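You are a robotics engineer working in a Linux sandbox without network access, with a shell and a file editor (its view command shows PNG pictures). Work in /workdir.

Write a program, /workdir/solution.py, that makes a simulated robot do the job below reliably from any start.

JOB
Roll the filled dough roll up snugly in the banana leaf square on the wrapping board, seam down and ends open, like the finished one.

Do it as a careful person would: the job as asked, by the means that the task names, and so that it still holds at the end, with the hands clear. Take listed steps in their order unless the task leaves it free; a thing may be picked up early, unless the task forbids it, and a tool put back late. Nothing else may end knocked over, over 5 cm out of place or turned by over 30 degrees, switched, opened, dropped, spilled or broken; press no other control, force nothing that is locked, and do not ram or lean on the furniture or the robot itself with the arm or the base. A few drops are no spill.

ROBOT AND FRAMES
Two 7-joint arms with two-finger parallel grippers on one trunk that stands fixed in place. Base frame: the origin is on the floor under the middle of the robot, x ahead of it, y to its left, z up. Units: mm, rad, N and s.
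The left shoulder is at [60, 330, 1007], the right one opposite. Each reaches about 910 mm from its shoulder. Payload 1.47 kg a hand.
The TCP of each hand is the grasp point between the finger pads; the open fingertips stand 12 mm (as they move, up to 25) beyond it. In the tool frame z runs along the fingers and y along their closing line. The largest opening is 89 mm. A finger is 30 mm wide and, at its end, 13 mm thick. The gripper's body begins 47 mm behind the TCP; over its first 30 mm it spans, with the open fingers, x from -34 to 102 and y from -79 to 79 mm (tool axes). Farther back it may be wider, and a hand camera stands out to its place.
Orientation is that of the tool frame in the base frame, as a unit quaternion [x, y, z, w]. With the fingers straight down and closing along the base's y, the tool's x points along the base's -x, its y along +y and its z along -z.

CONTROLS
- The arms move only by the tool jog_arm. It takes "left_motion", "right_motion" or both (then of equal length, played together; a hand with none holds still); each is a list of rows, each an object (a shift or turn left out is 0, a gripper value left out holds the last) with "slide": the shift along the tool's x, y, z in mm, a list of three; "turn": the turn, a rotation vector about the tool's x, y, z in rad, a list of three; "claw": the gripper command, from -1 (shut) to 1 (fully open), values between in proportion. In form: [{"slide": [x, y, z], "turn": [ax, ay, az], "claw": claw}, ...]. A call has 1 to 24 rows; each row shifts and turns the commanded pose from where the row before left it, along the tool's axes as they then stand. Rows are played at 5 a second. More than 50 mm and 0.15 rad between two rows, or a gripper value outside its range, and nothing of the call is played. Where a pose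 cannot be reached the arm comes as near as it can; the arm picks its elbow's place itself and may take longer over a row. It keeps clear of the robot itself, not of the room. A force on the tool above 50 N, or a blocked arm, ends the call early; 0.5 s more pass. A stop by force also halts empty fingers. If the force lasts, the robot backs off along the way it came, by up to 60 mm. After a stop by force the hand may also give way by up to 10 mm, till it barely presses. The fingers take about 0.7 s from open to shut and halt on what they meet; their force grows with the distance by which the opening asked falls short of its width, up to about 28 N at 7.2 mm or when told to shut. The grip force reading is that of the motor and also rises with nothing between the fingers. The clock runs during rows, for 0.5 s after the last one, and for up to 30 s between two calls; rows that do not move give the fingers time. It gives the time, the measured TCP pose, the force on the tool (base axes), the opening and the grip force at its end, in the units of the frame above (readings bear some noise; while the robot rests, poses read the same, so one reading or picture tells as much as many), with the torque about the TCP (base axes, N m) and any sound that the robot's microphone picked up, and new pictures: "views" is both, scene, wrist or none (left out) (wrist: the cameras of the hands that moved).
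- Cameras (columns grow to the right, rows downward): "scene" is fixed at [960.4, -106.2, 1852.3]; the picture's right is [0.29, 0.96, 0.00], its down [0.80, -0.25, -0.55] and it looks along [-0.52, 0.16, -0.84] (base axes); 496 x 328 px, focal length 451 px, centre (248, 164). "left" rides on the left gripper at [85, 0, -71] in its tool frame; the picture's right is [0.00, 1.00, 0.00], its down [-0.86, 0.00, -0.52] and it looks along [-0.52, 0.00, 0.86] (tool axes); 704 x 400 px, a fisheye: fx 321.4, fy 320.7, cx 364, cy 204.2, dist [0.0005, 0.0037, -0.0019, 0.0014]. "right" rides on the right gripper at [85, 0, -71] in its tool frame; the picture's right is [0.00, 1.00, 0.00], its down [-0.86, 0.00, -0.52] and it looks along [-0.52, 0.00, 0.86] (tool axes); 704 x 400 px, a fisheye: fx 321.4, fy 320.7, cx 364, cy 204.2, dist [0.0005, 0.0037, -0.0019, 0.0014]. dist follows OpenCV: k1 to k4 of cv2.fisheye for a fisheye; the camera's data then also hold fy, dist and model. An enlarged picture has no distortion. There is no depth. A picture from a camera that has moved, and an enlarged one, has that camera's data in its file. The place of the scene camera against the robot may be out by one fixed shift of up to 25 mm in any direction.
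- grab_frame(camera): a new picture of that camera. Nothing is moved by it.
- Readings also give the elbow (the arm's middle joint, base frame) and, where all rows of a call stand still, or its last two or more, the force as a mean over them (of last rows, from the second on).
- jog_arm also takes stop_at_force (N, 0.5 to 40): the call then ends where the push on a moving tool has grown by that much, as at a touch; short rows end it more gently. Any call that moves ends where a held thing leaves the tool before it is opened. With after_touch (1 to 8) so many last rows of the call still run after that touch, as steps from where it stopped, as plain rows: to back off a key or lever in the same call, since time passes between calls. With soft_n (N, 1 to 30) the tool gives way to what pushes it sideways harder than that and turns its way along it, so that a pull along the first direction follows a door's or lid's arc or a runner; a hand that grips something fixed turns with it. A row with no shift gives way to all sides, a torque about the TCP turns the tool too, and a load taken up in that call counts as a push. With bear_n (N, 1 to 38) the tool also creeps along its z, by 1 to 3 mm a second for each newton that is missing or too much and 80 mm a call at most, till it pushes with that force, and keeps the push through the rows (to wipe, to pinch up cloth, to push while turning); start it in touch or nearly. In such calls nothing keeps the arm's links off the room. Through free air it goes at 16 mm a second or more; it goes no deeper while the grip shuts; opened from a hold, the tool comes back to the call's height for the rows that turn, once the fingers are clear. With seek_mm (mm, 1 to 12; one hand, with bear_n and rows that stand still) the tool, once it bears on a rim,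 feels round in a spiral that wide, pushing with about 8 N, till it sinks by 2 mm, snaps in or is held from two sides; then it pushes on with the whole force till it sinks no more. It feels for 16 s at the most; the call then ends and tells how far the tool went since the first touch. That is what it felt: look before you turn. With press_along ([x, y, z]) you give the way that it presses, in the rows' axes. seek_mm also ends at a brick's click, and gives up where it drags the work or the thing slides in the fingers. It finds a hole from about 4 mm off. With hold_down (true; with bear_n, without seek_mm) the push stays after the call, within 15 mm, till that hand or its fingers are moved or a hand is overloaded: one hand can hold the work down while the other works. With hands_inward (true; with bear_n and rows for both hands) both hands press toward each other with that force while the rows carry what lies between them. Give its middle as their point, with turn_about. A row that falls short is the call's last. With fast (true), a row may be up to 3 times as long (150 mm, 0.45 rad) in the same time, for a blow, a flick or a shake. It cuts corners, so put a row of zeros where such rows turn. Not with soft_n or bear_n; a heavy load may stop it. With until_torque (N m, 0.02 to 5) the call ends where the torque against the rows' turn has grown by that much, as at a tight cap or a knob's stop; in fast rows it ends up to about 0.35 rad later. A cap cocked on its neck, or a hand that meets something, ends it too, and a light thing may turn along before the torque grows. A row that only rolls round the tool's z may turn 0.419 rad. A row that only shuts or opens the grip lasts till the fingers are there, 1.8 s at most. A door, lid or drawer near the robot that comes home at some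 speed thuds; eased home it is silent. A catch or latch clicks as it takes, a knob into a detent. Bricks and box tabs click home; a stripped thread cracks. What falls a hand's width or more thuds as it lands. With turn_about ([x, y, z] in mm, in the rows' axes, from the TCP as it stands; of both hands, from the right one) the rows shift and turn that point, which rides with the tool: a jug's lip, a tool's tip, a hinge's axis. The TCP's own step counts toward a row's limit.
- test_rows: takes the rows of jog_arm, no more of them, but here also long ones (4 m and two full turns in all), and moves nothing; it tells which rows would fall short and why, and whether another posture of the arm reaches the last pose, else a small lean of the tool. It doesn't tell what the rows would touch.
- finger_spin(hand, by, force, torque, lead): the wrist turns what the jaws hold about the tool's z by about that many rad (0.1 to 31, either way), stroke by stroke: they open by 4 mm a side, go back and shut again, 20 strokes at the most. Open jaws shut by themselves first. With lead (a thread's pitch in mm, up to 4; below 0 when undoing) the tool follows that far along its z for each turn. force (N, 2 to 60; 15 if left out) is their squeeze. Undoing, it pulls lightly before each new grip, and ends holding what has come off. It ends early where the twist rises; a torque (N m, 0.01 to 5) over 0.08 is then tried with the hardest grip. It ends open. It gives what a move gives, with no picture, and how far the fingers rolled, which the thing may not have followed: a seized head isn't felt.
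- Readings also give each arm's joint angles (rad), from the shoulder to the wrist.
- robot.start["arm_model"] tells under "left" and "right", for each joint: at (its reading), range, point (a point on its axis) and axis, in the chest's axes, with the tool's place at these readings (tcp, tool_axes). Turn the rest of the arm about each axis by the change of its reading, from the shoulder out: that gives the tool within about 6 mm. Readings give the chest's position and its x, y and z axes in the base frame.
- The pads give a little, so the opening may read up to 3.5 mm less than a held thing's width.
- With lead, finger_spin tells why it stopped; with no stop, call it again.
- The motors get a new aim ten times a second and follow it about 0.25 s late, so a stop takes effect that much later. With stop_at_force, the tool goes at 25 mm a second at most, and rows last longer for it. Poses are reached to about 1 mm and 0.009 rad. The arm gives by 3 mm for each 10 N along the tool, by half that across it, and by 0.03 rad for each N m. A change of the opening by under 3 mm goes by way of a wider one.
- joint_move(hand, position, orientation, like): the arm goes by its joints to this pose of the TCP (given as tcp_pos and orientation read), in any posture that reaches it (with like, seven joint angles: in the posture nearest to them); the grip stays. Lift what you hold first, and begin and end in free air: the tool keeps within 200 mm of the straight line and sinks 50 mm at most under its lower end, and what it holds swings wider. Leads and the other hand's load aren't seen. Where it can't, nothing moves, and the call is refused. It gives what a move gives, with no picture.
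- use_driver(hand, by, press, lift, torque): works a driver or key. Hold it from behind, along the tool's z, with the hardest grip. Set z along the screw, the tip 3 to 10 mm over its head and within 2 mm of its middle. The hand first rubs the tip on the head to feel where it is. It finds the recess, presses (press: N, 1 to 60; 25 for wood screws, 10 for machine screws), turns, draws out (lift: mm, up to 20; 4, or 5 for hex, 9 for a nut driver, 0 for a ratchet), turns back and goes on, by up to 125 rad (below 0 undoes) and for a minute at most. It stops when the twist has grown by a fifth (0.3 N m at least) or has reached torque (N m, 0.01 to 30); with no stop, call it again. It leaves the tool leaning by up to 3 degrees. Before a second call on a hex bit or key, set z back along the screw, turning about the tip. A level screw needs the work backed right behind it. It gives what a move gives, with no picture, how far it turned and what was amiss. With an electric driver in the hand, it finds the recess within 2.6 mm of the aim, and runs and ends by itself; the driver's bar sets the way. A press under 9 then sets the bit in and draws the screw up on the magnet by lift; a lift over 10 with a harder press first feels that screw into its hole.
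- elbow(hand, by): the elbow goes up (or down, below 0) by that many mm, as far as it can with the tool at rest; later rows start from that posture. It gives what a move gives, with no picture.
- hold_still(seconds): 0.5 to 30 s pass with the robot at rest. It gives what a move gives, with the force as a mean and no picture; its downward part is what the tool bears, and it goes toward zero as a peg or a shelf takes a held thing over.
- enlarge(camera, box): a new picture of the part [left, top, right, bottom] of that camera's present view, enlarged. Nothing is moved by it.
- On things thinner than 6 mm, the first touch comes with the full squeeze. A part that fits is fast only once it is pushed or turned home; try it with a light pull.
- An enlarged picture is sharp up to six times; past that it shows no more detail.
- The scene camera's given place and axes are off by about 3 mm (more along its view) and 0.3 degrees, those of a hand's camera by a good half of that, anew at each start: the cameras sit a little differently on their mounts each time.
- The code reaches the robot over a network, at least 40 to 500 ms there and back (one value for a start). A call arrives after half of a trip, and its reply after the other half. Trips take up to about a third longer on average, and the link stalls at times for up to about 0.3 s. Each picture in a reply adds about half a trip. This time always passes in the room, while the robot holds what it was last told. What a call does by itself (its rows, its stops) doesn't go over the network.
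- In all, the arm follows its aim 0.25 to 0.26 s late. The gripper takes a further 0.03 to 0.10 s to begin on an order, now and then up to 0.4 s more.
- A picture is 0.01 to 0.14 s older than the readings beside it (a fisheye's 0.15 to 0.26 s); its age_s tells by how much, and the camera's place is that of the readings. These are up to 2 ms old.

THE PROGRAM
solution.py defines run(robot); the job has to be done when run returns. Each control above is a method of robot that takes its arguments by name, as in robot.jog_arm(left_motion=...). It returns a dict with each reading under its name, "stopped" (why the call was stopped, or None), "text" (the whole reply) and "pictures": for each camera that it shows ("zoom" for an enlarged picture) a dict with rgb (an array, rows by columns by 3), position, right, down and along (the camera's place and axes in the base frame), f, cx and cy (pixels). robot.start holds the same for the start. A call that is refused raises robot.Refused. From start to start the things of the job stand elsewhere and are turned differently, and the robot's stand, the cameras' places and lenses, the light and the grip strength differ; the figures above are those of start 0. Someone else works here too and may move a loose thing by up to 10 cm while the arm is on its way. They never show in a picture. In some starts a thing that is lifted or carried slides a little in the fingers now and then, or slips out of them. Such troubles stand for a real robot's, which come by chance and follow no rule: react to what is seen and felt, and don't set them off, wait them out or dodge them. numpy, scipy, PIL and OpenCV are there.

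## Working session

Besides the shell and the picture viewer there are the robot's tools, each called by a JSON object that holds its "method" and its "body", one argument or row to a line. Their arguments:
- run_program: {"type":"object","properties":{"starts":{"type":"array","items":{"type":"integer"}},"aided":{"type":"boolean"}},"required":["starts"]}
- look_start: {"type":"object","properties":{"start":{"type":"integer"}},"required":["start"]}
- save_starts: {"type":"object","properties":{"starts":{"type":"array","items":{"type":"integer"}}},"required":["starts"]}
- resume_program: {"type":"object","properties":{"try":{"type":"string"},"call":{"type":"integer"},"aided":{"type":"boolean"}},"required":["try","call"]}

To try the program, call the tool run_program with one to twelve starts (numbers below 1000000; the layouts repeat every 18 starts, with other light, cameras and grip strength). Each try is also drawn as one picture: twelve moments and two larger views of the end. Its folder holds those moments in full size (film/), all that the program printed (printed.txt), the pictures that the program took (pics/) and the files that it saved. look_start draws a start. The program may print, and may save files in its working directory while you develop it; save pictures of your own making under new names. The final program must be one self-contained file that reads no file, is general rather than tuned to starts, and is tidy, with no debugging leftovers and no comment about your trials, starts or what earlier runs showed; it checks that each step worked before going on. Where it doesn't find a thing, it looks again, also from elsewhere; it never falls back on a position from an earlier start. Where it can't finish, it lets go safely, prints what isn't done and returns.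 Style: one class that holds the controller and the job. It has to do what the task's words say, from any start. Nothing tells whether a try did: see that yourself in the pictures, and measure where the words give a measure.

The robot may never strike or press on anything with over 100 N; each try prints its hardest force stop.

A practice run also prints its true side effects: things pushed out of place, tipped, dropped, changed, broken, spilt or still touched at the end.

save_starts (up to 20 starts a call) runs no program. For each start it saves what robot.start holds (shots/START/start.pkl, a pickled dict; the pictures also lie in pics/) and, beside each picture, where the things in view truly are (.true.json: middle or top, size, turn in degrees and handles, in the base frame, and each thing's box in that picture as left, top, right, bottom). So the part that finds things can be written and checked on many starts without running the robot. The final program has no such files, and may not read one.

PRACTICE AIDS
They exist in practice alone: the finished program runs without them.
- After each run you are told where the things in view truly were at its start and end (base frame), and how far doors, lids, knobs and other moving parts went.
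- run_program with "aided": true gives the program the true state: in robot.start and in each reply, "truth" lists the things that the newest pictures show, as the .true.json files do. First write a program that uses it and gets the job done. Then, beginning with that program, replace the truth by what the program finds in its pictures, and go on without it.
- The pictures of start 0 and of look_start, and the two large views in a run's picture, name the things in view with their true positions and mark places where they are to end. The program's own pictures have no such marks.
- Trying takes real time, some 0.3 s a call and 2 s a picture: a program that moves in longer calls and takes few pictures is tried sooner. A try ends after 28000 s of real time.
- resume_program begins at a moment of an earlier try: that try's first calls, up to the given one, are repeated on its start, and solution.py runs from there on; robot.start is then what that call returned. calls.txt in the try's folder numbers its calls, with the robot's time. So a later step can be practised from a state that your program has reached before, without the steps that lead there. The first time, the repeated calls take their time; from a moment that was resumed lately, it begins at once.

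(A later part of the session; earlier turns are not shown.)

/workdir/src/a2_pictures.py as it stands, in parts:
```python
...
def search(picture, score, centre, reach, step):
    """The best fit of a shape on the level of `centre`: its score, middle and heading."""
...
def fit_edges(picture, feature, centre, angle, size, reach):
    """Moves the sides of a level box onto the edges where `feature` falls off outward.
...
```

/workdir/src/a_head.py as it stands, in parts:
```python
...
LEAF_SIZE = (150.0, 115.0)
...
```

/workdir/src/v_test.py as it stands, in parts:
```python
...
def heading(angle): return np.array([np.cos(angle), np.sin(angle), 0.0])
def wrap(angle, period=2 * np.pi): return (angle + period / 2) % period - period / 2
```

```bash
cd /workdir; cat src/d_job.py; cat src/x_aided.py; cat src/x_var.py
```

```text
    # ------------------------------------------------------------------ laying out

    def holding(self, asked):
        return (self.last["right_grip_width"] > asked + 1.0
                and self.last["right_gripper_force"] > 2.5)

    def carry(self, path, asked, **options):
        """Moves with something in the right hand; tells whether it is still there."""
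        for goal in path:
            for _ in range(3):
                stopped = self.move("right", [goal], **options)
                if not self.holding(asked):
                    return False
                if not stopped:
                    break
            else:
                raise Setback("the right hand was stopped: %s" % stopped)
        return True

    def nearest_spin(self, angle):
        """Of the two headings of a closing line, the one that suits the right wrist."""
        middle = self.yaw - np.radians(50)
        return middle + wrap(angle - middle, np.pi)

    def pick_dough(self):
        centre, angle = self.locate_dough()
        spin = self.nearest_spin(angle)
        self.go("right", self.upright(centre + UP * 16, spin, 44), step=20, settle=True)
        self.go("right", self.upright(centre - UP * 3, spin, 44), step=5)
        self.go("right", self.upright(centre - UP * 3, spin, 30)
                + self.upright(centre - UP * 3, spin, 22), wait=2)
        lifted = np.array([centre[0], centre[1], BOARD_Z + 40])
        return self.holding(22) and self.carry(self.upright(lifted, spin, 22), 22, step=15)

    def lay_dough(self):
        """Brings the dough to its place on the leaf; tells whether it got there in the hand."""
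        for _ in range(3):
            edge, angle = self.leaf
            place = edge + SHORT_FLAP * heading(angle)
            if not self.carry(self.upright(place + UP * 40, angle, 22), 22, step=25):
                return False
            self.look_at_leaf()
            if np.linalg.norm(self.leaf[0] - edge) < 10:
                break
        edge, angle = self.leaf
        place = edge + SHORT_FLAP * heading(angle)
        if not self.carry(self.upright(place + UP * 16, angle, 22), 22, step=10):
            return False
        self.move("right", self.upright(place + UP * 5.5, angle, 22), step=3, wait=1)
        self.go("right", self.upright(place + UP * 5.5, angle, 36), wait=2)
        self.go("right", self.upright(place + UP * 45, angle, 36), step=15)
        return True

    def slide_leaf(self, edge_u):
        """Two fingertips draw the leaf square to the board, with its near edge at edge_u."""
        edge, angle = self.leaf
        reach = SHORT_FLAP + 40
        start = edge + reach * heading(angle)
        goal = self.point(reach + edge_u, np.clip(self.local(edge)[1], -15, 15), 0)
        self.go("right", self.upright(start + UP * 45, angle - np.pi / 2, 60), step=30)
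        self.go("right", self.upright(start + UP * 6, self.spin, 60), step=15, settle=True)
        if not self.move("right", self.upright(start - UP * 5, self.spin, 60), step=1,
                         stop_at_force=2):
            raise Setback("the fingertips did not find the board")
        goal[2] = self.pose("right")[0][2] - tip_reach(60)
        self.go("right", self.upright(goal, self.yaw - np.pi / 2, 60), step=4, turn=0.05, wait=1,
                bear_n=2.5)
        self.go("right", self.upright(goal + UP * 45, self.spin, 60), step=10)

    def lay_out(self):
        """Ends with the dough across the overhanging leaf; gives the dough's u."""
        for _ in range(12):
            dough = self.survey()
            edge, angle = self.leaf
            if dough is not None:
                offset = dough[0] - edge
                flap, aside = offset @ heading(angle), offset @ heading(angle + np.pi / 2)
                skew = np.degrees(wrap(dough[1] - angle, np.pi))
            overhangs = self.local(edge)[0] < -5
            slack = 1.5 if overhangs else 0.0
            if (dough is None or abs(flap - SHORT_FLAP) > 2.5 + slack or abs(aside) > 4 + slack
                    or abs(skew) > 3 + slack):
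                if overhangs:
                    self.slide_leaf(20)      # without the dough's weight it would slip off
                elif not (self.pick_dough() and self.lay_dough()):
                    print("The dough is not in the hand; looking for it again.")
                    position, axes = self.pose("right")
                    self.go("right", [(position + UP * 50, axes, 44)], step=20)
            elif (abs(self.local(edge)[0] + OVERHANG) > 3 or abs(self.local(edge)[1]) > 30
                  or abs(angle - self.yaw) > np.radians(1.5)):
                self.slide_leaf(-OVERHANG)
            else:
                self.origin = self.point(0, self.local(dough[0])[1], 0)
                return self.local(dough[0])[0]
        raise Setback("the dough and the leaf could not be laid out")

    # ------------------------------------------------------------------ rolling

    def scoop(self, width):
        """Puts the near finger under the overhanging flap and lifts it over the board's edge."""
        self.go("right", [self.finger(NEAR, -35, 60, 40, width),
                          self.finger(NEAR, -33, 10, 55, width)], step=20)
        self.go("right", [self.finger(NEAR, -31, -8.5, 55, width)], step=6, settle=True)
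        self.trace(NEAR, [(-31, -8.5, 55, width), (-6, -8.5, 55, width), (-4, 7, 55, width)])

    def half_turn(self, u, z, width):
        """Path that turns the right hand round on the spot, one way or back."""
        self.turned = not self.turned
        return self.upright(self.point(u, 0, z), self.yaw - np.pi * self.turned, width)

    def raise_short_flap(self, c):
        """Holds the short flap against the dough and turns both; gives the dough's new u."""
        self.scoop(70)
        self.trace(NEAR, [(-4, 7, 55, 70), (c - 21, 9, 55, 70), (c - 17, 6.5, 30, 60),
                          (c - 15, 5, 0, 45), (c - 13.5, 5, 0, 27), (c - 11, 5, 0, 22.5)])
        if not self.holding(22):
            raise Setback("the fingers missed the dough")
        self.note("clamped")
        goal = LEAF_SIZE[0] - SHORT_FLAP - OVERHANG
        held = (self.carry([self.finger(MIDDLE, c, 7, 0, 22),
                            self.finger(MIDDLE, goal - 20, 7, 0, 22)], 22, step=8)
                and self.carry(self.half_turn(goal - 20, 7, 22), 22)
                and self.carry([self.finger(MIDDLE, goal, 7, 0, 22)], 22, step=6))
        if not held:
            raise Setback("the dough slipped from the fingers")
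        self.move("right", [self.finger(MIDDLE, goal, 5, 0, 22)])
        self.note("turned")
        return goal

    def fold_short_flap(self, c):
        """Lays the short flap over the dough and leaves the left hand keeping it there."""
        self.go("right", self.stroke(FAR, [(c + 11, 5, 0, 22), (c + 15, 5, 0, 40),
                                           (c + 17, 6, 0, 70)]))
        self.note("opened")
        c = self.dough_u()
        self.go("right", self.stroke(FAR, [(c + 18, 6, 0, 70), (c + 19, 17, 0, 70)]), wait=0)
        self.aside = ASIDE
        self.go("right", [self.finger(FAR, c + 19, 19, 0, 70)], step=4, wait=0)
        self.trace(FAR, [(c + 19, 19, 0, 70), (c + 13, 24, 0, 70), (c + 3, 23, 0, 70),
                         (c - 5, 20.5, 0, 70)])
        self.bring_left(c + 10)
        self.press_left(c + 10, 19, 1.0)
        self.go("right", [self.finger(FAR, c - 4, 60, 0, 70)], step=10)
        self.note("kept")
        return c

    def press_left(self, u, v, ease):
        """Lowers the left fingertips till they touch the top of the roll, then eases them off."""
        self.go("left", [self.left_finger(u, v, 45)], step=15, settle=True)
        self.go("left", [self.left_finger(u, v, 24)], step=5, wait=0)
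        self.move("left", [self.left_finger(u, v, 15)], step=0.7, wait=0, stop_at_force=1.2)
        position, axes = self.pose("left")
        self.go("left", [(position + UP * ease, axes, 0)], wait=0)
        print('   left z', (position - self.left_finger(u, v, 0)[0])[2].round(1), self.last['left_ft_force'])

    def roll_long_flap(self, c):
        """Rolls the long flap over the short one, while the left hand gives way to it."""
        self.aside = 0.0
        self.go("right", [self.finger(NEAR, -35, 90, 10, 80)])
        if not self.can_reach("right", [self.finger(NEAR, -33, 10, 55, 80),
                                        self.finger(NEAR, -31, -8.5, 55, 80)]):
            self.swing("right", [self.finger(NEAR, -35, 90, 40, 80)], WRIST_OVER)
        self.scoop(80)
        k = (LOOP - 42) / 6
        self.trace(NEAR, [(-4, 7, 55, 80), (c - LOOP, 9, 55, 80), (c - 33 - 5 * k, 19, 45, 80),
                          (c - 23 - 3 * k, 25.5 + 1.5 * k, 30, 80), (c - 15 - k, 25 + k, 20, 80),
                          (c - 10, 21.5, 20, 80)])
        self.note("over")
        passes = np.linspace((c - 10, 21.5, 20, c + 10, 22), (c + 3, 20, 15, c + 21, 44), 7)[1:]
        self.together([self.left_finger(u, v, 19.5) for *_, u, v in passes],
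                      [self.finger(NEAR, u, z, lean, 80) for u, z, lean, *_ in passes])
        self.go("left", [self.left_finger(c + 23, 64, 24), self.left_finger(c + 25, 95, 50)],
                step=12)
        self.note("let")

    def grip_roll(self, c):
        """While the left hand keeps the top down, the right one wraps the far side and grips."""
        self.go("left", [self.left_finger(c, 80, 60)], step=20, wait=0)
        self.press_left(c, 27, 0)
        self.go("right", [self.finger(NEAR, c + 3, 45, 10, 80), self.finger(FAR, c + 23, 40, 0, 50)],
                step=10)
        self.go("right", [self.finger(FAR, c + 23, 22, 0, 50)], step=6, settle=True)
        self.note("plate")
        self.move("right", self.stroke(FAR, [(c + 23, 22, 0, 50), (c + 22, 15, 0, 50), (c + 19, 9.5, 0, 44),
                                             (c + 14.5, 6.5, 0, 32), (c + 11, 6, 0, 22)]), wait=1)
        if not self.holding(22):
            raise Setback("the fingers missed the roll")
        self.t0 = self.last["clock"]
        self.go("left", [self.left_finger(c, 30, 24), self.left_finger(c, 130, 100)], step=45, wait=0)

    def set_on_seam(self, c):
        """The board's edge sweeps the free end under the roll, which is then set down on it."""
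        def to(*places, step):
            path = [self.finger(MIDDLE, u, z, 0, 22) for u, z in places]
            if not self.carry(path, 22, step=step, wait=0):
                raise Setback("the roll slipped from the fingers")
        to((c, 45), (-50, 45), (-48, 24), step=25)
        to((-28, 13), (-12, 10), step=6)
        to((15, 9), (50, 8), (53, 6), step=9)
        self.go("right", [self.finger(MIDDLE, 53, 6, 0, 30), self.finger(MIDDLE, 53, 6, 0, 46)],
                wait=2)
        print('   gripped for', self.last["clock"] - self.t0)
        self.go("right", [self.finger(MIDDLE, 53, 70, 0, 46)], step=12)
        self.rest_left()
        self.note("set")
        return self.dough_u()

    def press_flat(self, c):
        """Smooths down the hump that the grip has left in the top of the roll."""
        self.go("right", [self.finger(MIDDLE, c, 45, 0, 6)], step=10, settle=True)
        self.move("right", [self.finger(MIDDLE, c, 17, 0, 6)], step=1.5, wait=0, stop_at_force=1.5)
        self.note("pressed")
        self.last = self.robot.hold_still(seconds=HOLD)
        self.go("right", [self.finger(MIDDLE, c, 70, 0, 6), self.finger(MIDDLE, c, 70, 0, 60)], step=8)
        self.note("end")
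        self.last = self.robot.hold_still(seconds=20)
        self.note("later")

    def bring_left(self, u):
        self.go("left", [self.pose("left") + (0,)])
        self.swing("left", [self.left_finger(u, v, z) for v, z in LEFT_WAYS], LEFT_POSTURE)
        self.go("left", [self.left_finger(u, 130, 100)], step=25, wait=0)
        self.left_at_work = True

    def rest_left(self):
        if self.left_at_work:
            u = self.local(self.pose("left")[0])[0]
            self.go("left", [self.left_finger(u, 130, 100)], step=20)
            self.swing("left", [(LEFT_REST, self.rest_axes, 0)], self.rest_posture)
            self.left_at_work = False

    def work(self):
        self.go("left", [(LEFT_REST, self.rest_axes, None)])
        self.rest_posture = self.last["left_joint angles"]
        self.find_board()
        edge, angle = self.leaf
        self.swing("right", self.upright(edge + 60 * heading(angle) + UP * 190, self.yaw, 89)[-1:],
                   RIGHT_POSTURE)
        c = self.lay_out()
        c = self.raise_short_flap(c)
        c = self.fold_short_flap(c)
        self.roll_long_flap(c)
        c = self.dough_u()
        self.grip_roll(c)
        self.press_flat(self.set_on_seam(c))
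import pickle
from PIL import Image
class Dev(LeafRoller):
    k=0; side=False; quiet=('pressed','end','side','corner','clamped','turned','opened','over','on','trailing','round','low','handed','hanging','down','behind','met','plate')
    def truth(self,cam='right',tag=None):
        r=self.robot.grab_frame(camera=cam); T={t['name']:t for t in r.get('truth') or []}
        self.pic=r['pictures'][cam]; self.T=T
        if tag:
            pickle.dump(dict(pic=self.pic,truth=T,origin=self.origin,yaw=self.yaw,tcp=self.pose('right'),w=self.last['right_grip_width']),open('k%02d_%s.pkl'%(self.k,tag),'wb')); self.k+=1
        return T
    def holding(self,asked):
        h=super().holding(asked)
        if not h or self.last['stopped']: print('   hold?',h,asked,self.last['right_grip_width'],self.last['right_gripper_force'],self.last['stopped'],'t',self.last['clock'])
        return h
    def move(self,hand,path,**k):
        r=super().move(hand,path,**k)
        if r=='out of reach': print('   REACH',hand,(self.pose(hand)[0]-path[-1][0]).round(),self.last[hand+'_joint angles'],'')
        return r
    def dough_u(self):
        if 'filled dough roll' in self.T: self.c=self.local(self.T['filled dough roll']['centre'])[0]
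        return self.c
    def setboard(self,b):
        a=wrap(np.radians(b['yaw'])+np.pi/2-0.4,np.pi)+0.4; self.yaw=a; self.origin=np.array([*b['centre'][:2],818.])-95*heading(a)
    def setleaf(self,t):
        c=np.array(t['corners'],float); e=max([c[1]-c[0]+c[2]-c[3],c[2]-c[1]+c[3]-c[0]],key=np.linalg.norm); a=self.yaw+wrap(np.arctan2(e[1],e[0])-self.yaw,np.pi)
        m=c.mean(0); m[2]=818; self.leaf=(m-75*heading(a),a)
    def find_board(self):
        T={t['name']:t for t in self.robot.start['truth']}; self.T0=T
        c=np.array(T['banana leaf square']['corners'],float); e=max([c[1]-c[0],c[2]-c[1]],key=np.linalg.norm); self.yaw=wrap(np.arctan2(e[1],e[0])-0.4,np.pi)+0.4
        self.setleaf(T['banana leaf square']); self.dough=np.array(T['filled dough roll']['centre'])
    def look_at_leaf(self):
        self.setleaf(self.truth(tag='carry')['banana leaf square'])
    def survey(self):
        edge,a=self.leaf
        self.turned=False
        self.go('right',self.upright(edge+60*heading(a)+UP*100,self.yaw,89),wait=2)
        T=self.truth(tag='survey'); self.setboard(T['wrapping board']); self.setleaf(T['banana leaf square'])
        d=T.get('filled dough roll')
        if d: self.dough=np.array(d['centre'])
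        if d and d['centre'][2]>822:
            print('survey leaf',self.local(self.leaf[0]).round(1),round(np.degrees(self.leaf[1]-self.yaw),1),'dough',self.local(d['centre']).round(1),round(np.degrees(wrap(np.radians(d['yaw']+90)-self.yaw,np.pi))))
            return np.array(d['centre']),np.radians(d['yaw']+90)
    def locate_dough(self):
        spin=self.spin
        for i in range(2):
            self.go('right',self.upright(np.array([*self.dough[:2],818+70.]),spin,70),wait=2)
            d=self.truth(tag='dough')['filled dough roll']; self.dough=np.array(d['centre']); spin=self.nearest_spin(np.radians(d['yaw']+90))
        return self.dough,np.radians(d['yaw']+90)
    def note(self,tag):
        T=self.truth(tag=tag); t=T.get('banana leaf square'); d=T.get('filled dough roll'); s='%-8s t%3d '%(tag,self.last['clock'])
        if t: s+=' '.join('(%.0f %.0f %.0f)'%tuple(p) for p in sorted([self.local(c) for c in t['corners']],key=lambda p:(p[1]>0,p[0])))+' top %d'%(t['top_z']-818)
        if d: s+=' | D %s y%d t%d'%(self.local(d['centre']).round(1),np.degrees(wrap(np.radians(d['yaw']+90)-self.yaw,np.pi)).round(),d['tilt'])
        B=np.column_stack([heading(self.yaw),heading(self.yaw+np.pi/2),UP])
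        if tag in self.quiet: s=None
        if s: print(s,'| tip',(self.local(self.pose('right')[0]+self.pose('right')[1][:,2]*tip_reach(self.last['right_grip_width'])+(self.pose('right')[1][:,1]*(1 if self.turned else -1))*self.last['right_grip_width']/2)).round(1),'w',self.last['right_grip_width'],'Fz',self.last['right_ft_force'][2],self.last['left_ft_force'][2],flush=True)
        if self.side:
            p=self.local(self.pose('right')[0]); self.snap(tag,*((p[0]+5,p[2]-25) if tag in ('gripped','hanging','trailing') else (self.c+8,35,80) if tag in ('creased','behind','taco') else (self.c+5,22)))
    def bring_left(self,u):
        p,R=self.pose('left'); self.go('left',[(p+UP*110*self.side,R,0)]); self.side=False; super().bring_left(u)
    def rest_left(self):
        u=self.local(self.pose('left')[0])[0]
        self.go("left", [self.left_finger(u, 130, 100)], step=20); self.watch()
    def watch(self):
        R=tool_axes(self.direction(0,-np.cos(.6),-np.sin(.6)),self.direction(1,0,0)); p=self.point(60,290,30)-R@np.array([85,0,-71.])
        try:
            self.swing('left',[(p+UP*100,R,0)],(0.134,-0.492,0.185,2.883,-1.185,-0.487,-2.215)); self.go('left',[(p,R,89)],step=25,wait=3); self.side=True
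            self.eye=self.robot.grab_frame(camera='left')['pictures']['left']
        except Exception as e: print('no side view',e)
    def snap(self,tag,u=85,z=22,rad=55):
        cam=self.eye; d=self.point(u,0,z)-cam['position']; x,y,zz=d@cam['right'],d@cam['down'],d@cam['along']; r=np.hypot(x,y)+1e-9; t=np.arctan2(r,zz)
        px,py=cam['cx']+cam['f']*t*x/r,cam['cy']+cam['f']*t*y/r; R=rad*cam['f']/np.linalg.norm(d)
        pic=self.robot.enlarge(camera='left',box=[int(px-R),int(py-.7*R),int(px+R),int(py+.7*R)])['pictures']['zoom']
        Image.fromarray(np.ascontiguousarray(pic['rgb'][::-1,::-1])).save('s%02d_%s.png'%(self.k,tag))
STARTS={0: [399.4, 233.8, 1108.1], 1: [400.5, 231.6, 1058.7], 2: [380.4, 92.9, 1138.3], 3: [369.1, 131.0, 1133.1], 4: [345.4, 184.3, 1109.8], 5: [370.3, 126.8, 1095.7], 6: [361.0, 151.5, 1101.9], 7: [428.5, 174.2, 1067.5], 8: [362.5, 148.1, 1140.3], 9: [446.1, 123.9, 1044.5], 10: [381.2, 90.5, 1134.7], 11: [434.0, 160.7, 1054.6], 12: [495.8, 269.7, 1041.8], 13: [381.4, 88.7, 1091.1], 14: [400.2, 232.7, 1100.0], 15: [457.8, 68.3, 1135.2], 16: [411.8, 211.2, 1043.3], 17: [332.7, 206.5, 1148.4]}
def run(robot):
    n=min(STARTS,key=lambda k:np.linalg.norm(np.array(STARTS[k])-robot.start['left_tcp_pos'])); globals().update(VARIANTS.get(n,{})); print('variant',VARIANTS.get(n))
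    d=Dev(robot)
    try: d.work()
    except Setback as e: print('SETBACK',e); d.note('fail')
VARIANTS={s:dict(SHORT_FLAP=a,LOOP=l,HOLD=h) for s,(a,l,h) in {1:(54,43,15),3:(52,42,15),12:(54,43,25),10:(51,42,25),7:(56,44,15),8:(55,43,25),6:(53,41,15),17:(54,43,25)}.items()}
```

```bash
cd /workdir; cat src/a2_pictures.py; cat src/v_test.py; cat vt1.py; cat vt2.py
```

```text
def colours_at(picture, points):
    """The colours that a hand's camera shows at a grid of points; black where it shows none."""
    rays = points - picture["position"]
    right, down, along = (rays @ picture[axis] for axis in ("right", "down", "along"))
    off_axis = np.hypot(right, down) + 1e-9
    angle = np.arctan2(off_axis, along)
    scale = angle * np.polyval([*picture["dist"][::-1], 1], angle ** 2) / off_axis
    columns = picture["cx"] + picture["f"] * scale * right
    rows = picture["cy"] + picture["fy"] * scale * down
    return cv2.remap(np.ascontiguousarray(picture["rgb"]), columns.astype("f4"), rows.astype("f4"),
                     cv2.INTER_LINEAR).astype("f4")


def grid(centre, angle, along, across):
    """Level grid of points: its rows lie `along` the heading, its columns `across` it."""
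    return (centre + np.multiply.outer(along, heading(angle))[:, None]
            + np.multiply.outer(across, heading(angle + np.pi / 2))[None])


def is_green(colours):
    red, green, blue = np.moveaxis(colours, -1, 0)
    return green - np.maximum(red, blue) > 0.045 * (red + green + blue + 20)


def is_wood(colours):
    red, green, blue = np.moveaxis(colours, -1, 0)
    total = red + green + blue + 20
    return (red - green > 0.05 * total) & (red - blue > 0.125 * total) & (green > 1.2 * blue)


def is_shown(colours):
    """False for the black fingers and for what lies outside the picture."""
    return colours.max(-1) > 55


def greenness(colours):
    return colours[..., 1] - colours[..., 0]


def warmth(colours):
    return colours[..., 0] - colours[..., 2]


def whiteness(colours):
    """High for the white dough and for its yellow filling."""
    red, green, blue = np.moveaxis(colours, -1, 0)
    yellow = (green > 1.5 * blue) & (green > 0.82 * red) & (green < red)
    return np.where(yellow, green, colours.min(-1))


def box_mean(values, size, step):
    return cv2.blur(values.astype("f4"), tuple(int(side / step / 2) * 2 + 1 for side in size[::-1]))


def rim_mean(values, size, step, width=12):
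    outer = np.add(size, 2 * width)
    return ((box_mean(values, outer, step) * np.prod(outer)
             - box_mean(values, size, step) * np.prod(size)) / (np.prod(outer) - np.prod(size)))


def leaf_score(colours, step):
    """How well a leaf square on wood fits at each point; about 1 at best."""
    green, wood = is_green(colours) * 1.0, is_wood(colours) * 1.0
    inside = box_mean(green - (is_shown(colours) & (green == 0)), LEAF_SIZE, step)
    return inside * 0.6 + rim_mean(wood - green, LEAF_SIZE, step) * 0.4


def board_score(colours, step):
    wood = is_wood(colours) * 1.0
    other = is_shown(colours) & (wood == 0) & ~is_green(colours)
    return box_mean(wood - other, BOARD_SIZE, step) - rim_mean(wood, BOARD_SIZE, step)


def dough_score(colours, step):
    """By how much a patch of the dough's shape is whiter than each of its four sides."""
    white = np.log(whiteness(colours) + 10)
    around = np.where(colours.any(-1), white, 6.0)
    sides, ends = box_mean(around, (6, 50), step), box_mean(around, (18, 6), step)
    beside = [np.roll(sides, round(19 / step) * way, 0) for way in (-1, 1)]
    beyond = [np.roll(ends, round(42 / step) * way, 1) for way in (-1, 1)]
    return box_mean(white, (22, 62), step) - np.max(beside + beyond, 0)


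def search(picture, score, centre, reach, step):
    """The best fit of a shape on the level of `centre`: its score, middle and heading."""
    ticks = np.arange(-reach - 150, reach + 150, step)
    within = np.hypot(*np.meshgrid(ticks, ticks)) < reach
    best = (-np.inf, centre, 0.0)
    for angle in np.radians(np.arange(-90, 90, 5)):
        points = grid(centre, angle, ticks, ticks)
        scores = np.where(within, score(colours_at(picture, points), step), -np.inf)
        peak = np.unravel_index(scores.argmax(), scores.shape)
        if scores[peak] > best[0]:
            best = (scores[peak], points[peak], angle)
    return best


def fit_edges(picture, feature, centre, angle, size, reach):
    """Moves the sides of a level box onto the edges where `feature` falls off outward.

    Gives the box's middle, heading and size; a side that is not seen follows the one opposite.
    """
    half = np.array(size) / 2
    for reach in (reach, 3.0):
        steps = np.arange(-reach - 2, reach + 2, 0.25)
        equations, shifts = [], []
        for side in range(4):
            places = np.linspace(-0.8, 0.8, 25) * half[1 - side % 2]
            points = grid(centre, angle + side * np.pi / 2, half[side % 2] + steps, places)
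            colours = colours_at(picture, points)
            fall = -ndimage.gaussian_filter1d(feature(colours), 3, axis=0, order=1)[8:-8]
            clear = (fall.max(0) > 1.2) & (colours.max(-1).min(0) > 25)
            equations += [[*np.eye(4)[side], -place] for place in places[clear]]
            shifts += list(steps[8:-8][fall.argmax(0)][clear])
        equations += [[0.1, 0, 0.1, 0, 0], [0, 0.1, 0, 0.1, 0]]
        shifts += list(0.1 * (size - 2 * half))
        equations, shifts = np.array(equations), np.array(shifts)
        *out, turn = optimize.least_squares(lambda x: equations @ x - shifts, np.zeros(5),
                                            loss="soft_l1", f_scale=0.3).x
        centre = grid(centre, angle, [(out[0] - out[2]) / 2], [(out[1] - out[3]) / 2])[0, 0]
        half = half + np.add(out[:2], out[2:]) / 2
        angle += turn
    return centre, angle, 2 * half


import cv2, numpy as np
from scipy import ndimage, optimize
UP = np.array([0.0, 0.0, 1.0])
BOARD_Z=818.; BOARD_SIZE = (190.0, 260.0); LEAF_SIZE = (150.0, 115.0); DOUGH_SIZE = (26.0, 72.0)
def heading(angle): return np.array([np.cos(angle), np.sin(angle), 0.0])
def wrap(angle, period=2 * np.pi): return (angle + period / 2) % period - period / 2
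import glob,pickle,json,time,sys
exec(open('src/v_test.py').read()+open('src/a2_pictures.py').read())
for s in range(18):
    d=pickle.load(open('shots/%d/start.pkl'%s,'rb')); p=d['pictures']['right']; T={}
    for f in glob.glob('shots/%d/pics/*.true.json'%s):
        j=json.load(open(f)); j=j if isinstance(j,list) else [v for v in j.values() if isinstance(v,list)][0]
        T.update({t['name']:t for t in j})
    c=np.array([550,0,818.])
    L=search(p,leaf_score,c,450,4); B=search(p,board_score,L[1],150,4); D=search(p,dough_score,c-5*UP,520,3)
    def others(colours,step,p=p):
        sc=dough_score(colours,step); return sc
    # second best: blank out the dough
    q=dict(p); q['rgb']=p['rgb'].copy(); r=D[1]-p['position']; x,y,z=(r@p[k] for k in('right','down','along')); o=np.hypot(x,y); t=np.arctan2(o,z)
    cv2.circle(q['rgb'],(int(p['cx']+p['f']*t*x/o),int(p['cy']+p['f']*t*y/o)),int(45*p['f']/np.linalg.norm(r)),(110,105,100),-1)
    D2=search(q,dough_score,c-5*UP,520,3)
    e=lambda a,n:(a-T[n]['centre'])[:2].round(1) if n in T else None
    print(s,'L %.2f'%L[0],e(L[1],'banana leaf square'),'B %.2f'%B[0],e(B[1],'wrapping board'),'D %.2f'%D[0],e(D[1],'filled dough roll'),'2nd %.2f'%D2[0],D2[1].round())
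import glob,pickle,json,time,sys
exec(open('src/v_test.py').read()+open('src/a2_pictures.py').read())
rows=[]
for f in sorted(glob.glob('runs/05[0-3]*/k*_survey.pkl'))[::2]:
    d=pickle.load(open(f,'rb')); p=d['pic']; T=d['truth']; b=T['wrapping board']; yaw=wrap(np.radians(b['yaw'])+np.pi/2-.4,np.pi)+.4
    c=np.array([*d['tcp'][0][:2],818.]); loc=lambda x:np.array([x@heading(yaw),x@heading(yaw+np.pi/2)])
    L=search(p,leaf_score,c,150,3); B=search(p,board_score,c,150,4); Bf=fit_edges(p,warmth,B[1],B[2],BOARD_SIZE,10); Lf=fit_edges(p,greenness,L[1],L[2],LEAF_SIZE,10)
    C=np.array(T['banana leaf square']['corners']); e=max([C[1]-C[0]+C[2]-C[3],C[2]-C[1]+C[3]-C[0]],key=np.linalg.norm)
    row=[L[0],*loc(Lf[0]-C.mean(0)),np.degrees(wrap(Lf[1]-np.arctan2(e[1],e[0]),np.pi)),*Lf[2],B[0],*loc(Bf[0]-b['centre']),np.degrees(wrap(Bf[1]-yaw,np.pi)),*Bf[2]]
    D=search(p,dough_score,c+9*UP,130,2); t=T.get('filled dough roll')
    if t and t['centre'][2]>822:
        Df=fit_edges(p,whiteness,D[1],D[2],DOUGH_SIZE,6); row+=[D[0],*(loc(Df[0]-t['centre'])-row[1:3]),np.degrees(wrap(Df[1]-np.radians(t['yaw']+90),np.pi)),*Df[2]]
    else: print('no dough',round(D[0],2)); row+=[np.nan]*6
    rows.append(row)
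np.set_printoptions(linewidth=200,precision=1,suppress=True); R=np.array(rows); print(len(R))
for n,k in enumerate('Ls Lu Lv La Ll Lw Bs Bu Bv Ba Bl Bw Ds Du Dv Da Dw Dl'.split()): print(k,'mean %.2f sd %.2f min %.2f max %.2f'%(np.nanmean(R[:,n]),np.nanstd(R[:,n]),np.nanmin(R[:,n]),np.nanmax(R[:,n])))
print('B-L u',np.std(R[:,7]-R[:,1]),np.mean(R[:,7]-R[:,1]))
```

```bash
cd /workdir; cat tw.py; cat kk.py; cat bl.py; ls runs | tail -20; ls runs/053*start3*; cat runs/053*start3/printed.txt
```

```text
import glob,pickle,sys
from PIL import Image,ImageDraw
runs=sorted(sum([glob.glob('/workdir/runs/'+p) for p in sys.argv[1].split(',')],[])); tags=sys.argv[2].split(','); w=min(300,1600//len(tags)); h=int(w*.62)
N=Image.new('RGB',(w*len(tags),h*len(runs)))
for y,r in enumerate(runs):
    for x,t in enumerate(tags):
        if t[0]=='k':
            f=sorted(glob.glob(r+'/k*_%s.pkl'%t[1:]))
            if not f: continue
            i=Image.fromarray(pickle.load(open(f[-1],'rb'))['pic']['rgb']).crop((130,60,600,350))
        else:
            f=sorted(glob.glob('%s/s*_%s.png'%(r,t)))
            if not f: continue
            i=Image.open(f[-1]).convert('RGB'); i=i.crop((0,int(i.height*.18),i.width,int(i.height*.8)))
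        i=i.resize((w,h),Image.LANCZOS); ImageDraw.Draw(i).text((3,3),f[-1].split('runs/')[1][:-4],fill=(255,0,255)); N.paste(i,(x*w,y*h))
N.save('/workdir/m.png')
import glob,pickle,sys,numpy as np
from PIL import Image,ImageDraw
r=glob.glob('/workdir/runs/'+sys.argv[1])[0]; tags=sys.argv[2].split(','); fs=[f for f in sorted(glob.glob(r+'/k*.pkl')) if any(t in f.split('/')[-1] for t in tags)]
cols=min(3,len(fs)); w,h=528,300; N=Image.new('RGB',(w*cols,h*((len(fs)+cols-1)//cols)))
for n,f in enumerate(fs):
    d=pickle.load(open(f,'rb')); i=Image.fromarray(d['pic']['rgb']).resize((w,h),Image.LANCZOS); ImageDraw.Draw(i).text((3,3),f.split('/')[-1],fill=(255,0,255)); N.paste(i,(n%cols*w,n//cols*h))
    T=d['truth']; print(f.split('/')[-1],{k[:6]:(v['centre'],v.get('tilt')) for k,v in T.items() if k in('wrapping board','filled dough roll')})
N.save('/workdir/m.png')
import glob,pickle,sys,numpy as np
for r in sorted(sum([glob.glob('runs/'+p) for p in sys.argv[1].split(',')],[])):
    s=r[5:]+': '
    fs=sorted(glob.glob(r+'/k*.pkl')); last=[f for f in fs if 'survey' in f]
    for f in last[-1:]+[f for f in fs if any(t in f for t in ('clamped','turned','opened','kept'))]:
        d=pickle.load(open(f,'rb')); T=d['truth']
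        if 'banana leaf square' not in T or 'filled dough roll' not in T: s+=' ?'; continue
        e=np.array([np.cos(d['yaw']),np.sin(d['yaw']),0]); u=np.sort(np.array(T['banana leaf square']['corners'])@e); c=np.array(T['filled dough roll']['centre'])@e
        B=(u[2:].mean()-c) if ('survey' in f or 'clamped' in f) else c-u[:2].mean()
        s+=' %s A=%.1f'%(f.split('_')[-1][:-4],150-B)
    print(s)
051_start12
051_start3
051_start7
051_start8
052_start1
052_start10
052_start12
052_start17
052_start3
052_start6
052_start7
052_start8
053_start1
053_start10
053_start12
053_start17
053_start3
053_start6
053_start7
053_start8
calls.txt
film
film.png
k00_survey.pkl
k01_dough.pkl
k02_dough.pkl
k03_carry.pkl
k04_survey.pkl
k05_survey.pkl
k06_clamped.pkl
k07_turned.pkl
k08_opened.pkl
k09_kept.pkl
k10_over.pkl
k11_let.pkl
k12_plate.pkl
k13_set.pkl
k14_pressed.pkl
k15_end.pkl
k16_later.pkl
pics
printed.txt
s14_set.png
s15_pressed.png
s16_end.png
s17_later.png
solution.py
variant {'SHORT_FLAP': 52, 'LOOP': 42, 'HOLD': 15}
survey leaf [17.2 -0.1  0. ] 0.1 dough [70.3  1.1  9. ] 0
survey leaf [-18.9   2.    0. ] -1.0 dough [34.2  2.5  9. ] -1
   left z 18.5 [0.2, -0.1, 0.6]
kept     t109 (-22 -51 -1) (88 -57 7) (-16 64 0) (95 58 5) top 31 | D [76.7  2.1  9. ] y0 t3 | tip [ 2.7 -7.1 58.6] w 69.5 Fz -0.5 0.5
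let      t133 (64 -56 8) (135 -50 0) (61 60 6) (127 66 0) top 21 | D [78.1  3.5  9. ] y1 t1 | tip [81.3 -0.1 19.3] w 79.7 Fz 0.0 -0.5
   left z 17.9 [0.1, -0.1, 0.6]
   gripped for 13.5
set      t172 (35 -54 6) (65 -58 15) (36 61 11) (74 62 1) top 28 | D [53.4  3.2  9. ] y0 t6 | tip [29.5  0.4 68.5] w 45.9 Fz 0.2 0.2
later    t221 (34 -54 5) (66 -57 14) (35 62 11) (74 63 7) top 26 | D [52.7  3.9  9. ] y0 t5 | tip [24.   0.1 68.6] w 59.6 Fz 0.6 -0.1
```

```bash
cd /workdir; python3 tw.py '053*' kturned,kkept,klet,kset,klater; cp m.png m1.png; python3 tw.py '052_start1,052_start10,052_start12,051_start3,051_start7' kturned,kkept,klet,kset,klater
```

```text
(no output)
```

View /workdir/m1.png

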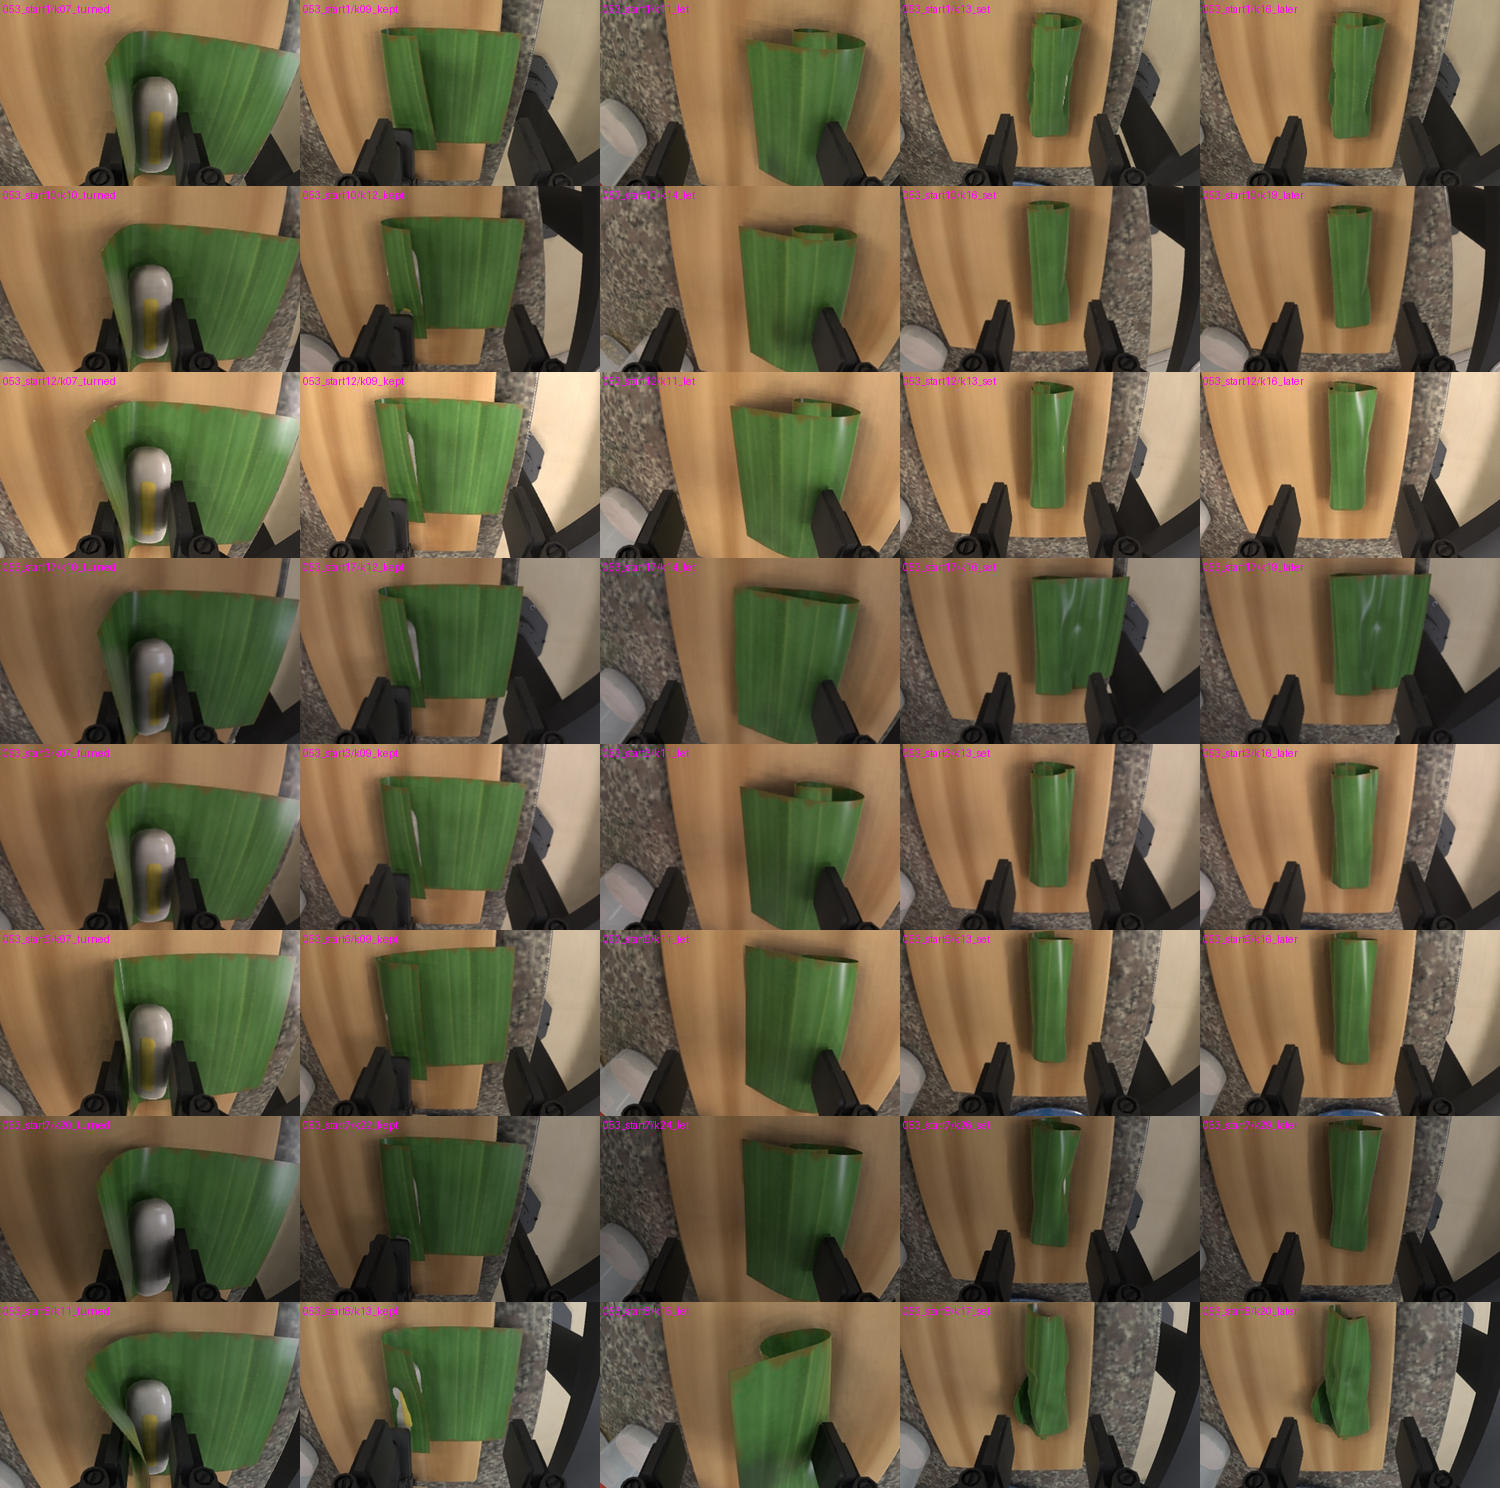

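View /workdir/m.png

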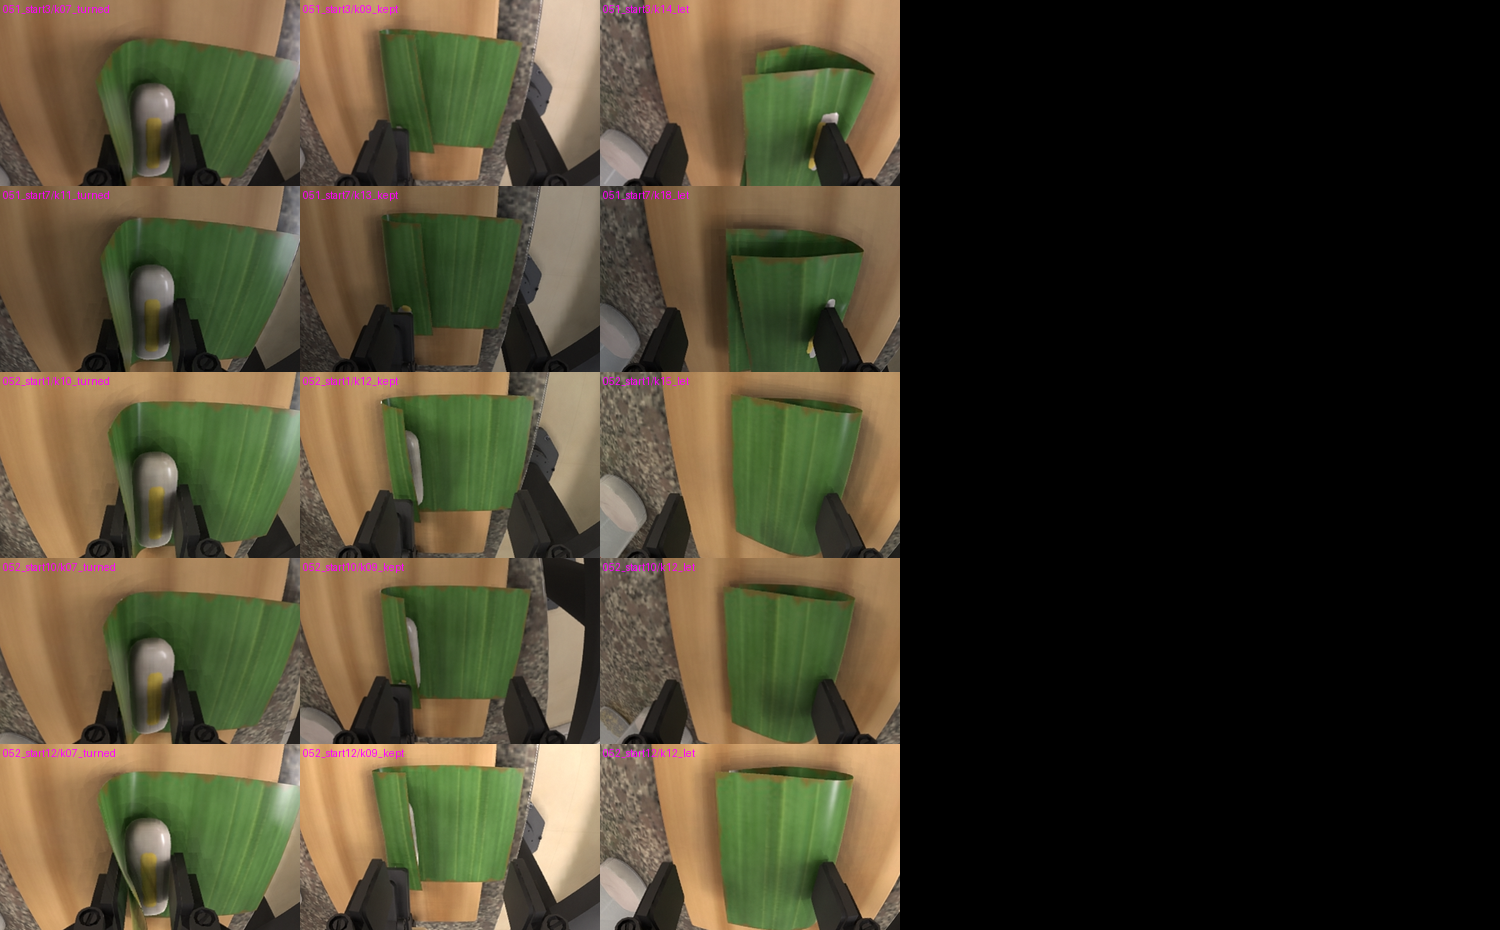

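```bash
cd /workdir; cat > vt3.py <<'E'
import glob,pickle,json,time,sys
exec(open('src/v_test.py').read()+open('src/a2_pictures.py').read())
np.set_printoptions(linewidth=200,precision=1,suppress=True)
d=pickle.load(open('shots/0/start.pkl','rb')); print([j['range'] for j in d['arm_model']['right']['joints']] if 'joints' in d['arm_model']['right'] else d['arm_model']['right'])
for r in sorted(glob.glob('runs/05[23]*')):
    s=r[5:]; g=None
    for t in ('turned','opened','kept','let','plate','set','later'):
        f=sorted(glob.glob(r+'/k*_%s.pkl'%t))
        if not f: continue
        d=pickle.load(open(f[-1],'rb')); e=heading(d['yaw']); T=d['truth']
        if g is None: g=(d['tcp'][0]-d['origin'])@e; s+=' tcp %.1f'%g
        if 'filled dough roll' in T: s+=' %s %.1f'%(t,(T['filled dough roll']['centre']-d['origin'])@e-(g if t not in('set','later') else 53))
    print(s)
print('carry')
for f in sorted(glob.glob('runs/05[23]*/k*_carry.pkl')):
    d=pickle.load(open(f,'rb')); p=d['pic']; T=d['truth']; yaw=d['yaw']
    c=np.array([*d['tcp'][0][:2],818.]); loc=lambda x:np.array([x@heading(yaw),x@heading(yaw+np.pi/2)])
    L=search(p,leaf_score,c,130,3); Lf=fit_edges(p,greenness,L[1],L[2],LEAF_SIZE,10)
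    C=np.array(T['banana leaf square']['corners']); e=max([C[1]-C[0]+C[2]-C[3],C[2]-C[1]+C[3]-C[0]],key=np.linalg.norm)
    print(f[5:],'%.2f'%L[0],loc(L[1]-C.mean(0)),loc(Lf[0]-C.mean(0)),np.degrees(wrap(Lf[1]-np.arctan2(e[1],e[0]),np.pi)).round(1),Lf[2])
E
python3 vt3.py
```

```text
{'at': [0.98157, -0.37228, -0.31608, 2.01446, -0.11449, 1.48301, -2.44538], 'range': [[-3.05433, 3.05433], [-2.02458, 2.05949], [-3.05433, 3.05433], [-0.05236, 3.15905], [-3.05433, 3.05433], [-1.65806, 3.10669], [-3.05433, 3.05433]], 'point': [[60.0, -330.0, 0.0], [60.0, -330.0, 0.0], [0.8, -418.6, 272.9], [40.2, -389.0, 291.1], [312.8, -172.7, 337.8], [312.8, -172.7, 337.8], [371.2, -124.0, 240.8]], 'axis': [[0.0, 0.0, 1.0], [-0.8314, 0.5557, 0.0], [-0.2021, -0.3025, 0.9315], [-0.6294, 0.7688, 0.1131], [0.7645, 0.6387, -0.0875], [-0.6412, 0.7674, -0.0008], [0.0006, -0.0005, -1.0]], 'slides': [False, False, False, False, False, False, False], 'tcp': [371.3, -124.1, 91.0], 'tool_axes': [[-1.0, 0.0002, -0.0006], [0.0002, 1.0, -0.0005], [0.0006, -0.0005, -1.0]]}
052_start1 tcp 81.3 turned 0.1 opened -0.6 kept -0.6 let 0.1 plate -0.6
052_start10 tcp 80.7 turned -0.2 opened 2.0 kept 1.7 let 2.9 plate 3.2
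052_start12 tcp 76.7 turned -0.1 opened -1.5 kept -1.5 let -1.5 plate -2.2
052_start17 tcp 79.0 turned -0.3 opened 0.4 kept -0.3 let 1.1 plate -0.3
052_start3 tcp 79.5 turned -0.7 opened 0.0 kept 0.0 let 0.7 plate -0.0
052_start6 tcp 79.0 turned -0.2 opened -0.2 kept -0.2 let -0.2 plate -0.2
052_start7 tcp 78.6 turned 0.0 opened 0.0 kept -0.0 let 0.7 plate 0.7
052_start8 tcp 77.8 turned -0.4 opened -6.4 kept -6.4 let -6.4 plate -6.3
053_start1 tcp 75.7 turned -0.5 opened -0.5 kept -0.5 let 0.3 plate 0.9 set 0.3 later 0.3
053_start10 tcp 79.5 turned -0.2 opened -2.3 kept -2.3 let -1.4 plate -1.4 set 0.1 later 0.1
053_start12 tcp 76.5 turned -0.6 opened -1.2 kept -1.2 let -1.2 plate -1.2 set 0.4 later -0.3
053_start17 tcp 75.8 turned -0.6 opened 2.2 kept 2.2 let 3.6 plate 3.6 set -1.1 later -0.4
053_start3 tcp 78.0 turned 0.1 opened -0.6 kept -1.3 let 0.1 plate 0.1 set 0.4 later -0.3
053_start6 tcp 77.7 turned -0.3 opened -3.1 kept -3.1 let -1.7 plate -1.0 set 1.1 later 1.1
053_start7 tcp 73.7 turned -0.5 opened 1.6 kept 0.2 let 3.1 plate 3.0 set 1.0 later 1.0
053_start8 tcp 74.4 turned -0.4 opened -0.4 kept -4.4 let 13.7 plate 13.7 set -0.0 later -0.0
carry
052_start1/k06_carry.pkl 0.64 [ 3.8 -0.9] [2.7 0.4] -0.1 [148.9 114.1]
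052_start10/k03_carry.pkl 0.64 [-1.5 -0.1] [-0.6  1.2] -0.2 [146.9 112.2]
052_start12/k03_carry.pkl 0.62 [-1.8  1.7] [-1.4  3. ] -0.0 [148.5 113.8]
052_start17/k03_carry.pkl 0.63 [ 0.4 -2.1] [ 0.1 -0.8] -0.3 [146.8 112.4]
052_start17/k07_carry.pkl 0.62 [-0.9 -1.2] [-0.3 -0.8] -0.2 [146.6 112.3]
052_start3/k03_carry.pkl 0.63 [-0.9 -2.3] [ 0.4 -0.8] -0.0 [148.3 113.6]
052_start6/k03_carry.pkl 0.63 [1.6 0. ] [-0.   1.4] 0.1 [147.  112.8]
052_start7/k06_carry.pkl 0.65 [ 1.  -0.6] [ 1.  -0.2] -0.3 [148.5 113.9]
052_start8/k03_carry.pkl 0.63 [ 0.1 -0.9] [-0.6  1. ] 0.1 [147.1 112.7]
052_start8/k07_carry.pkl 0.50 [-3.2  0. ] [-1.4  0.9] 0.0 [145.8 112.5]
053_start1/k03_carry.pkl 0.63 [3.7 0.1] [2.5 0.4] -0.2 [148.7 113.9]
053_start10/k06_carry.pkl 0.62 [-1.6 -1.3] [-0.8  1.4] -0.1 [146.7 112.2]
053_start12/k03_carry.pkl 0.62 [-0.3  3.1] [-1.3  3.3] -0.0 [148.5 113.9]
053_start17/k06_carry.pkl 0.63 [-0.9 -1.5] [ 0.3 -0.5] -0.2 [147.1 112.7]
053_start3/k03_carry.pkl 0.63 [-0.9 -1.3] [ 0.2 -1. ] -0.0 [148.4 113.7]
053_start6/k03_carry.pkl 0.63 [ 0.5 -0.2] [-0.9  1.5] -0.1 [146.3 112.1]
053_start7/k12_carry.pkl 0.65 [-0.2 -0.6] [0.6 0.1] 0.0 [148.4 113.9]
053_start7/k16_carry.pkl 0.65 [ 1.3 -0. ] [0.7 0.3] -0.1 [148.5 114. ]
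053_start8/k03_carry.pkl 0.63 [ 0.6 -0.9] [-0.8  1.1] 0.0 [146.9 112.6]
053_start8/k07_carry.pkl 0.61 [-0.6  1.2] [-0.6  0.8] 0.0 [147.  112.6]
```

```bash
cd /workdir; python3 kk.py '053_start7' dough,carry,survey >/dev/null; echo ok
```

```text
ok
```

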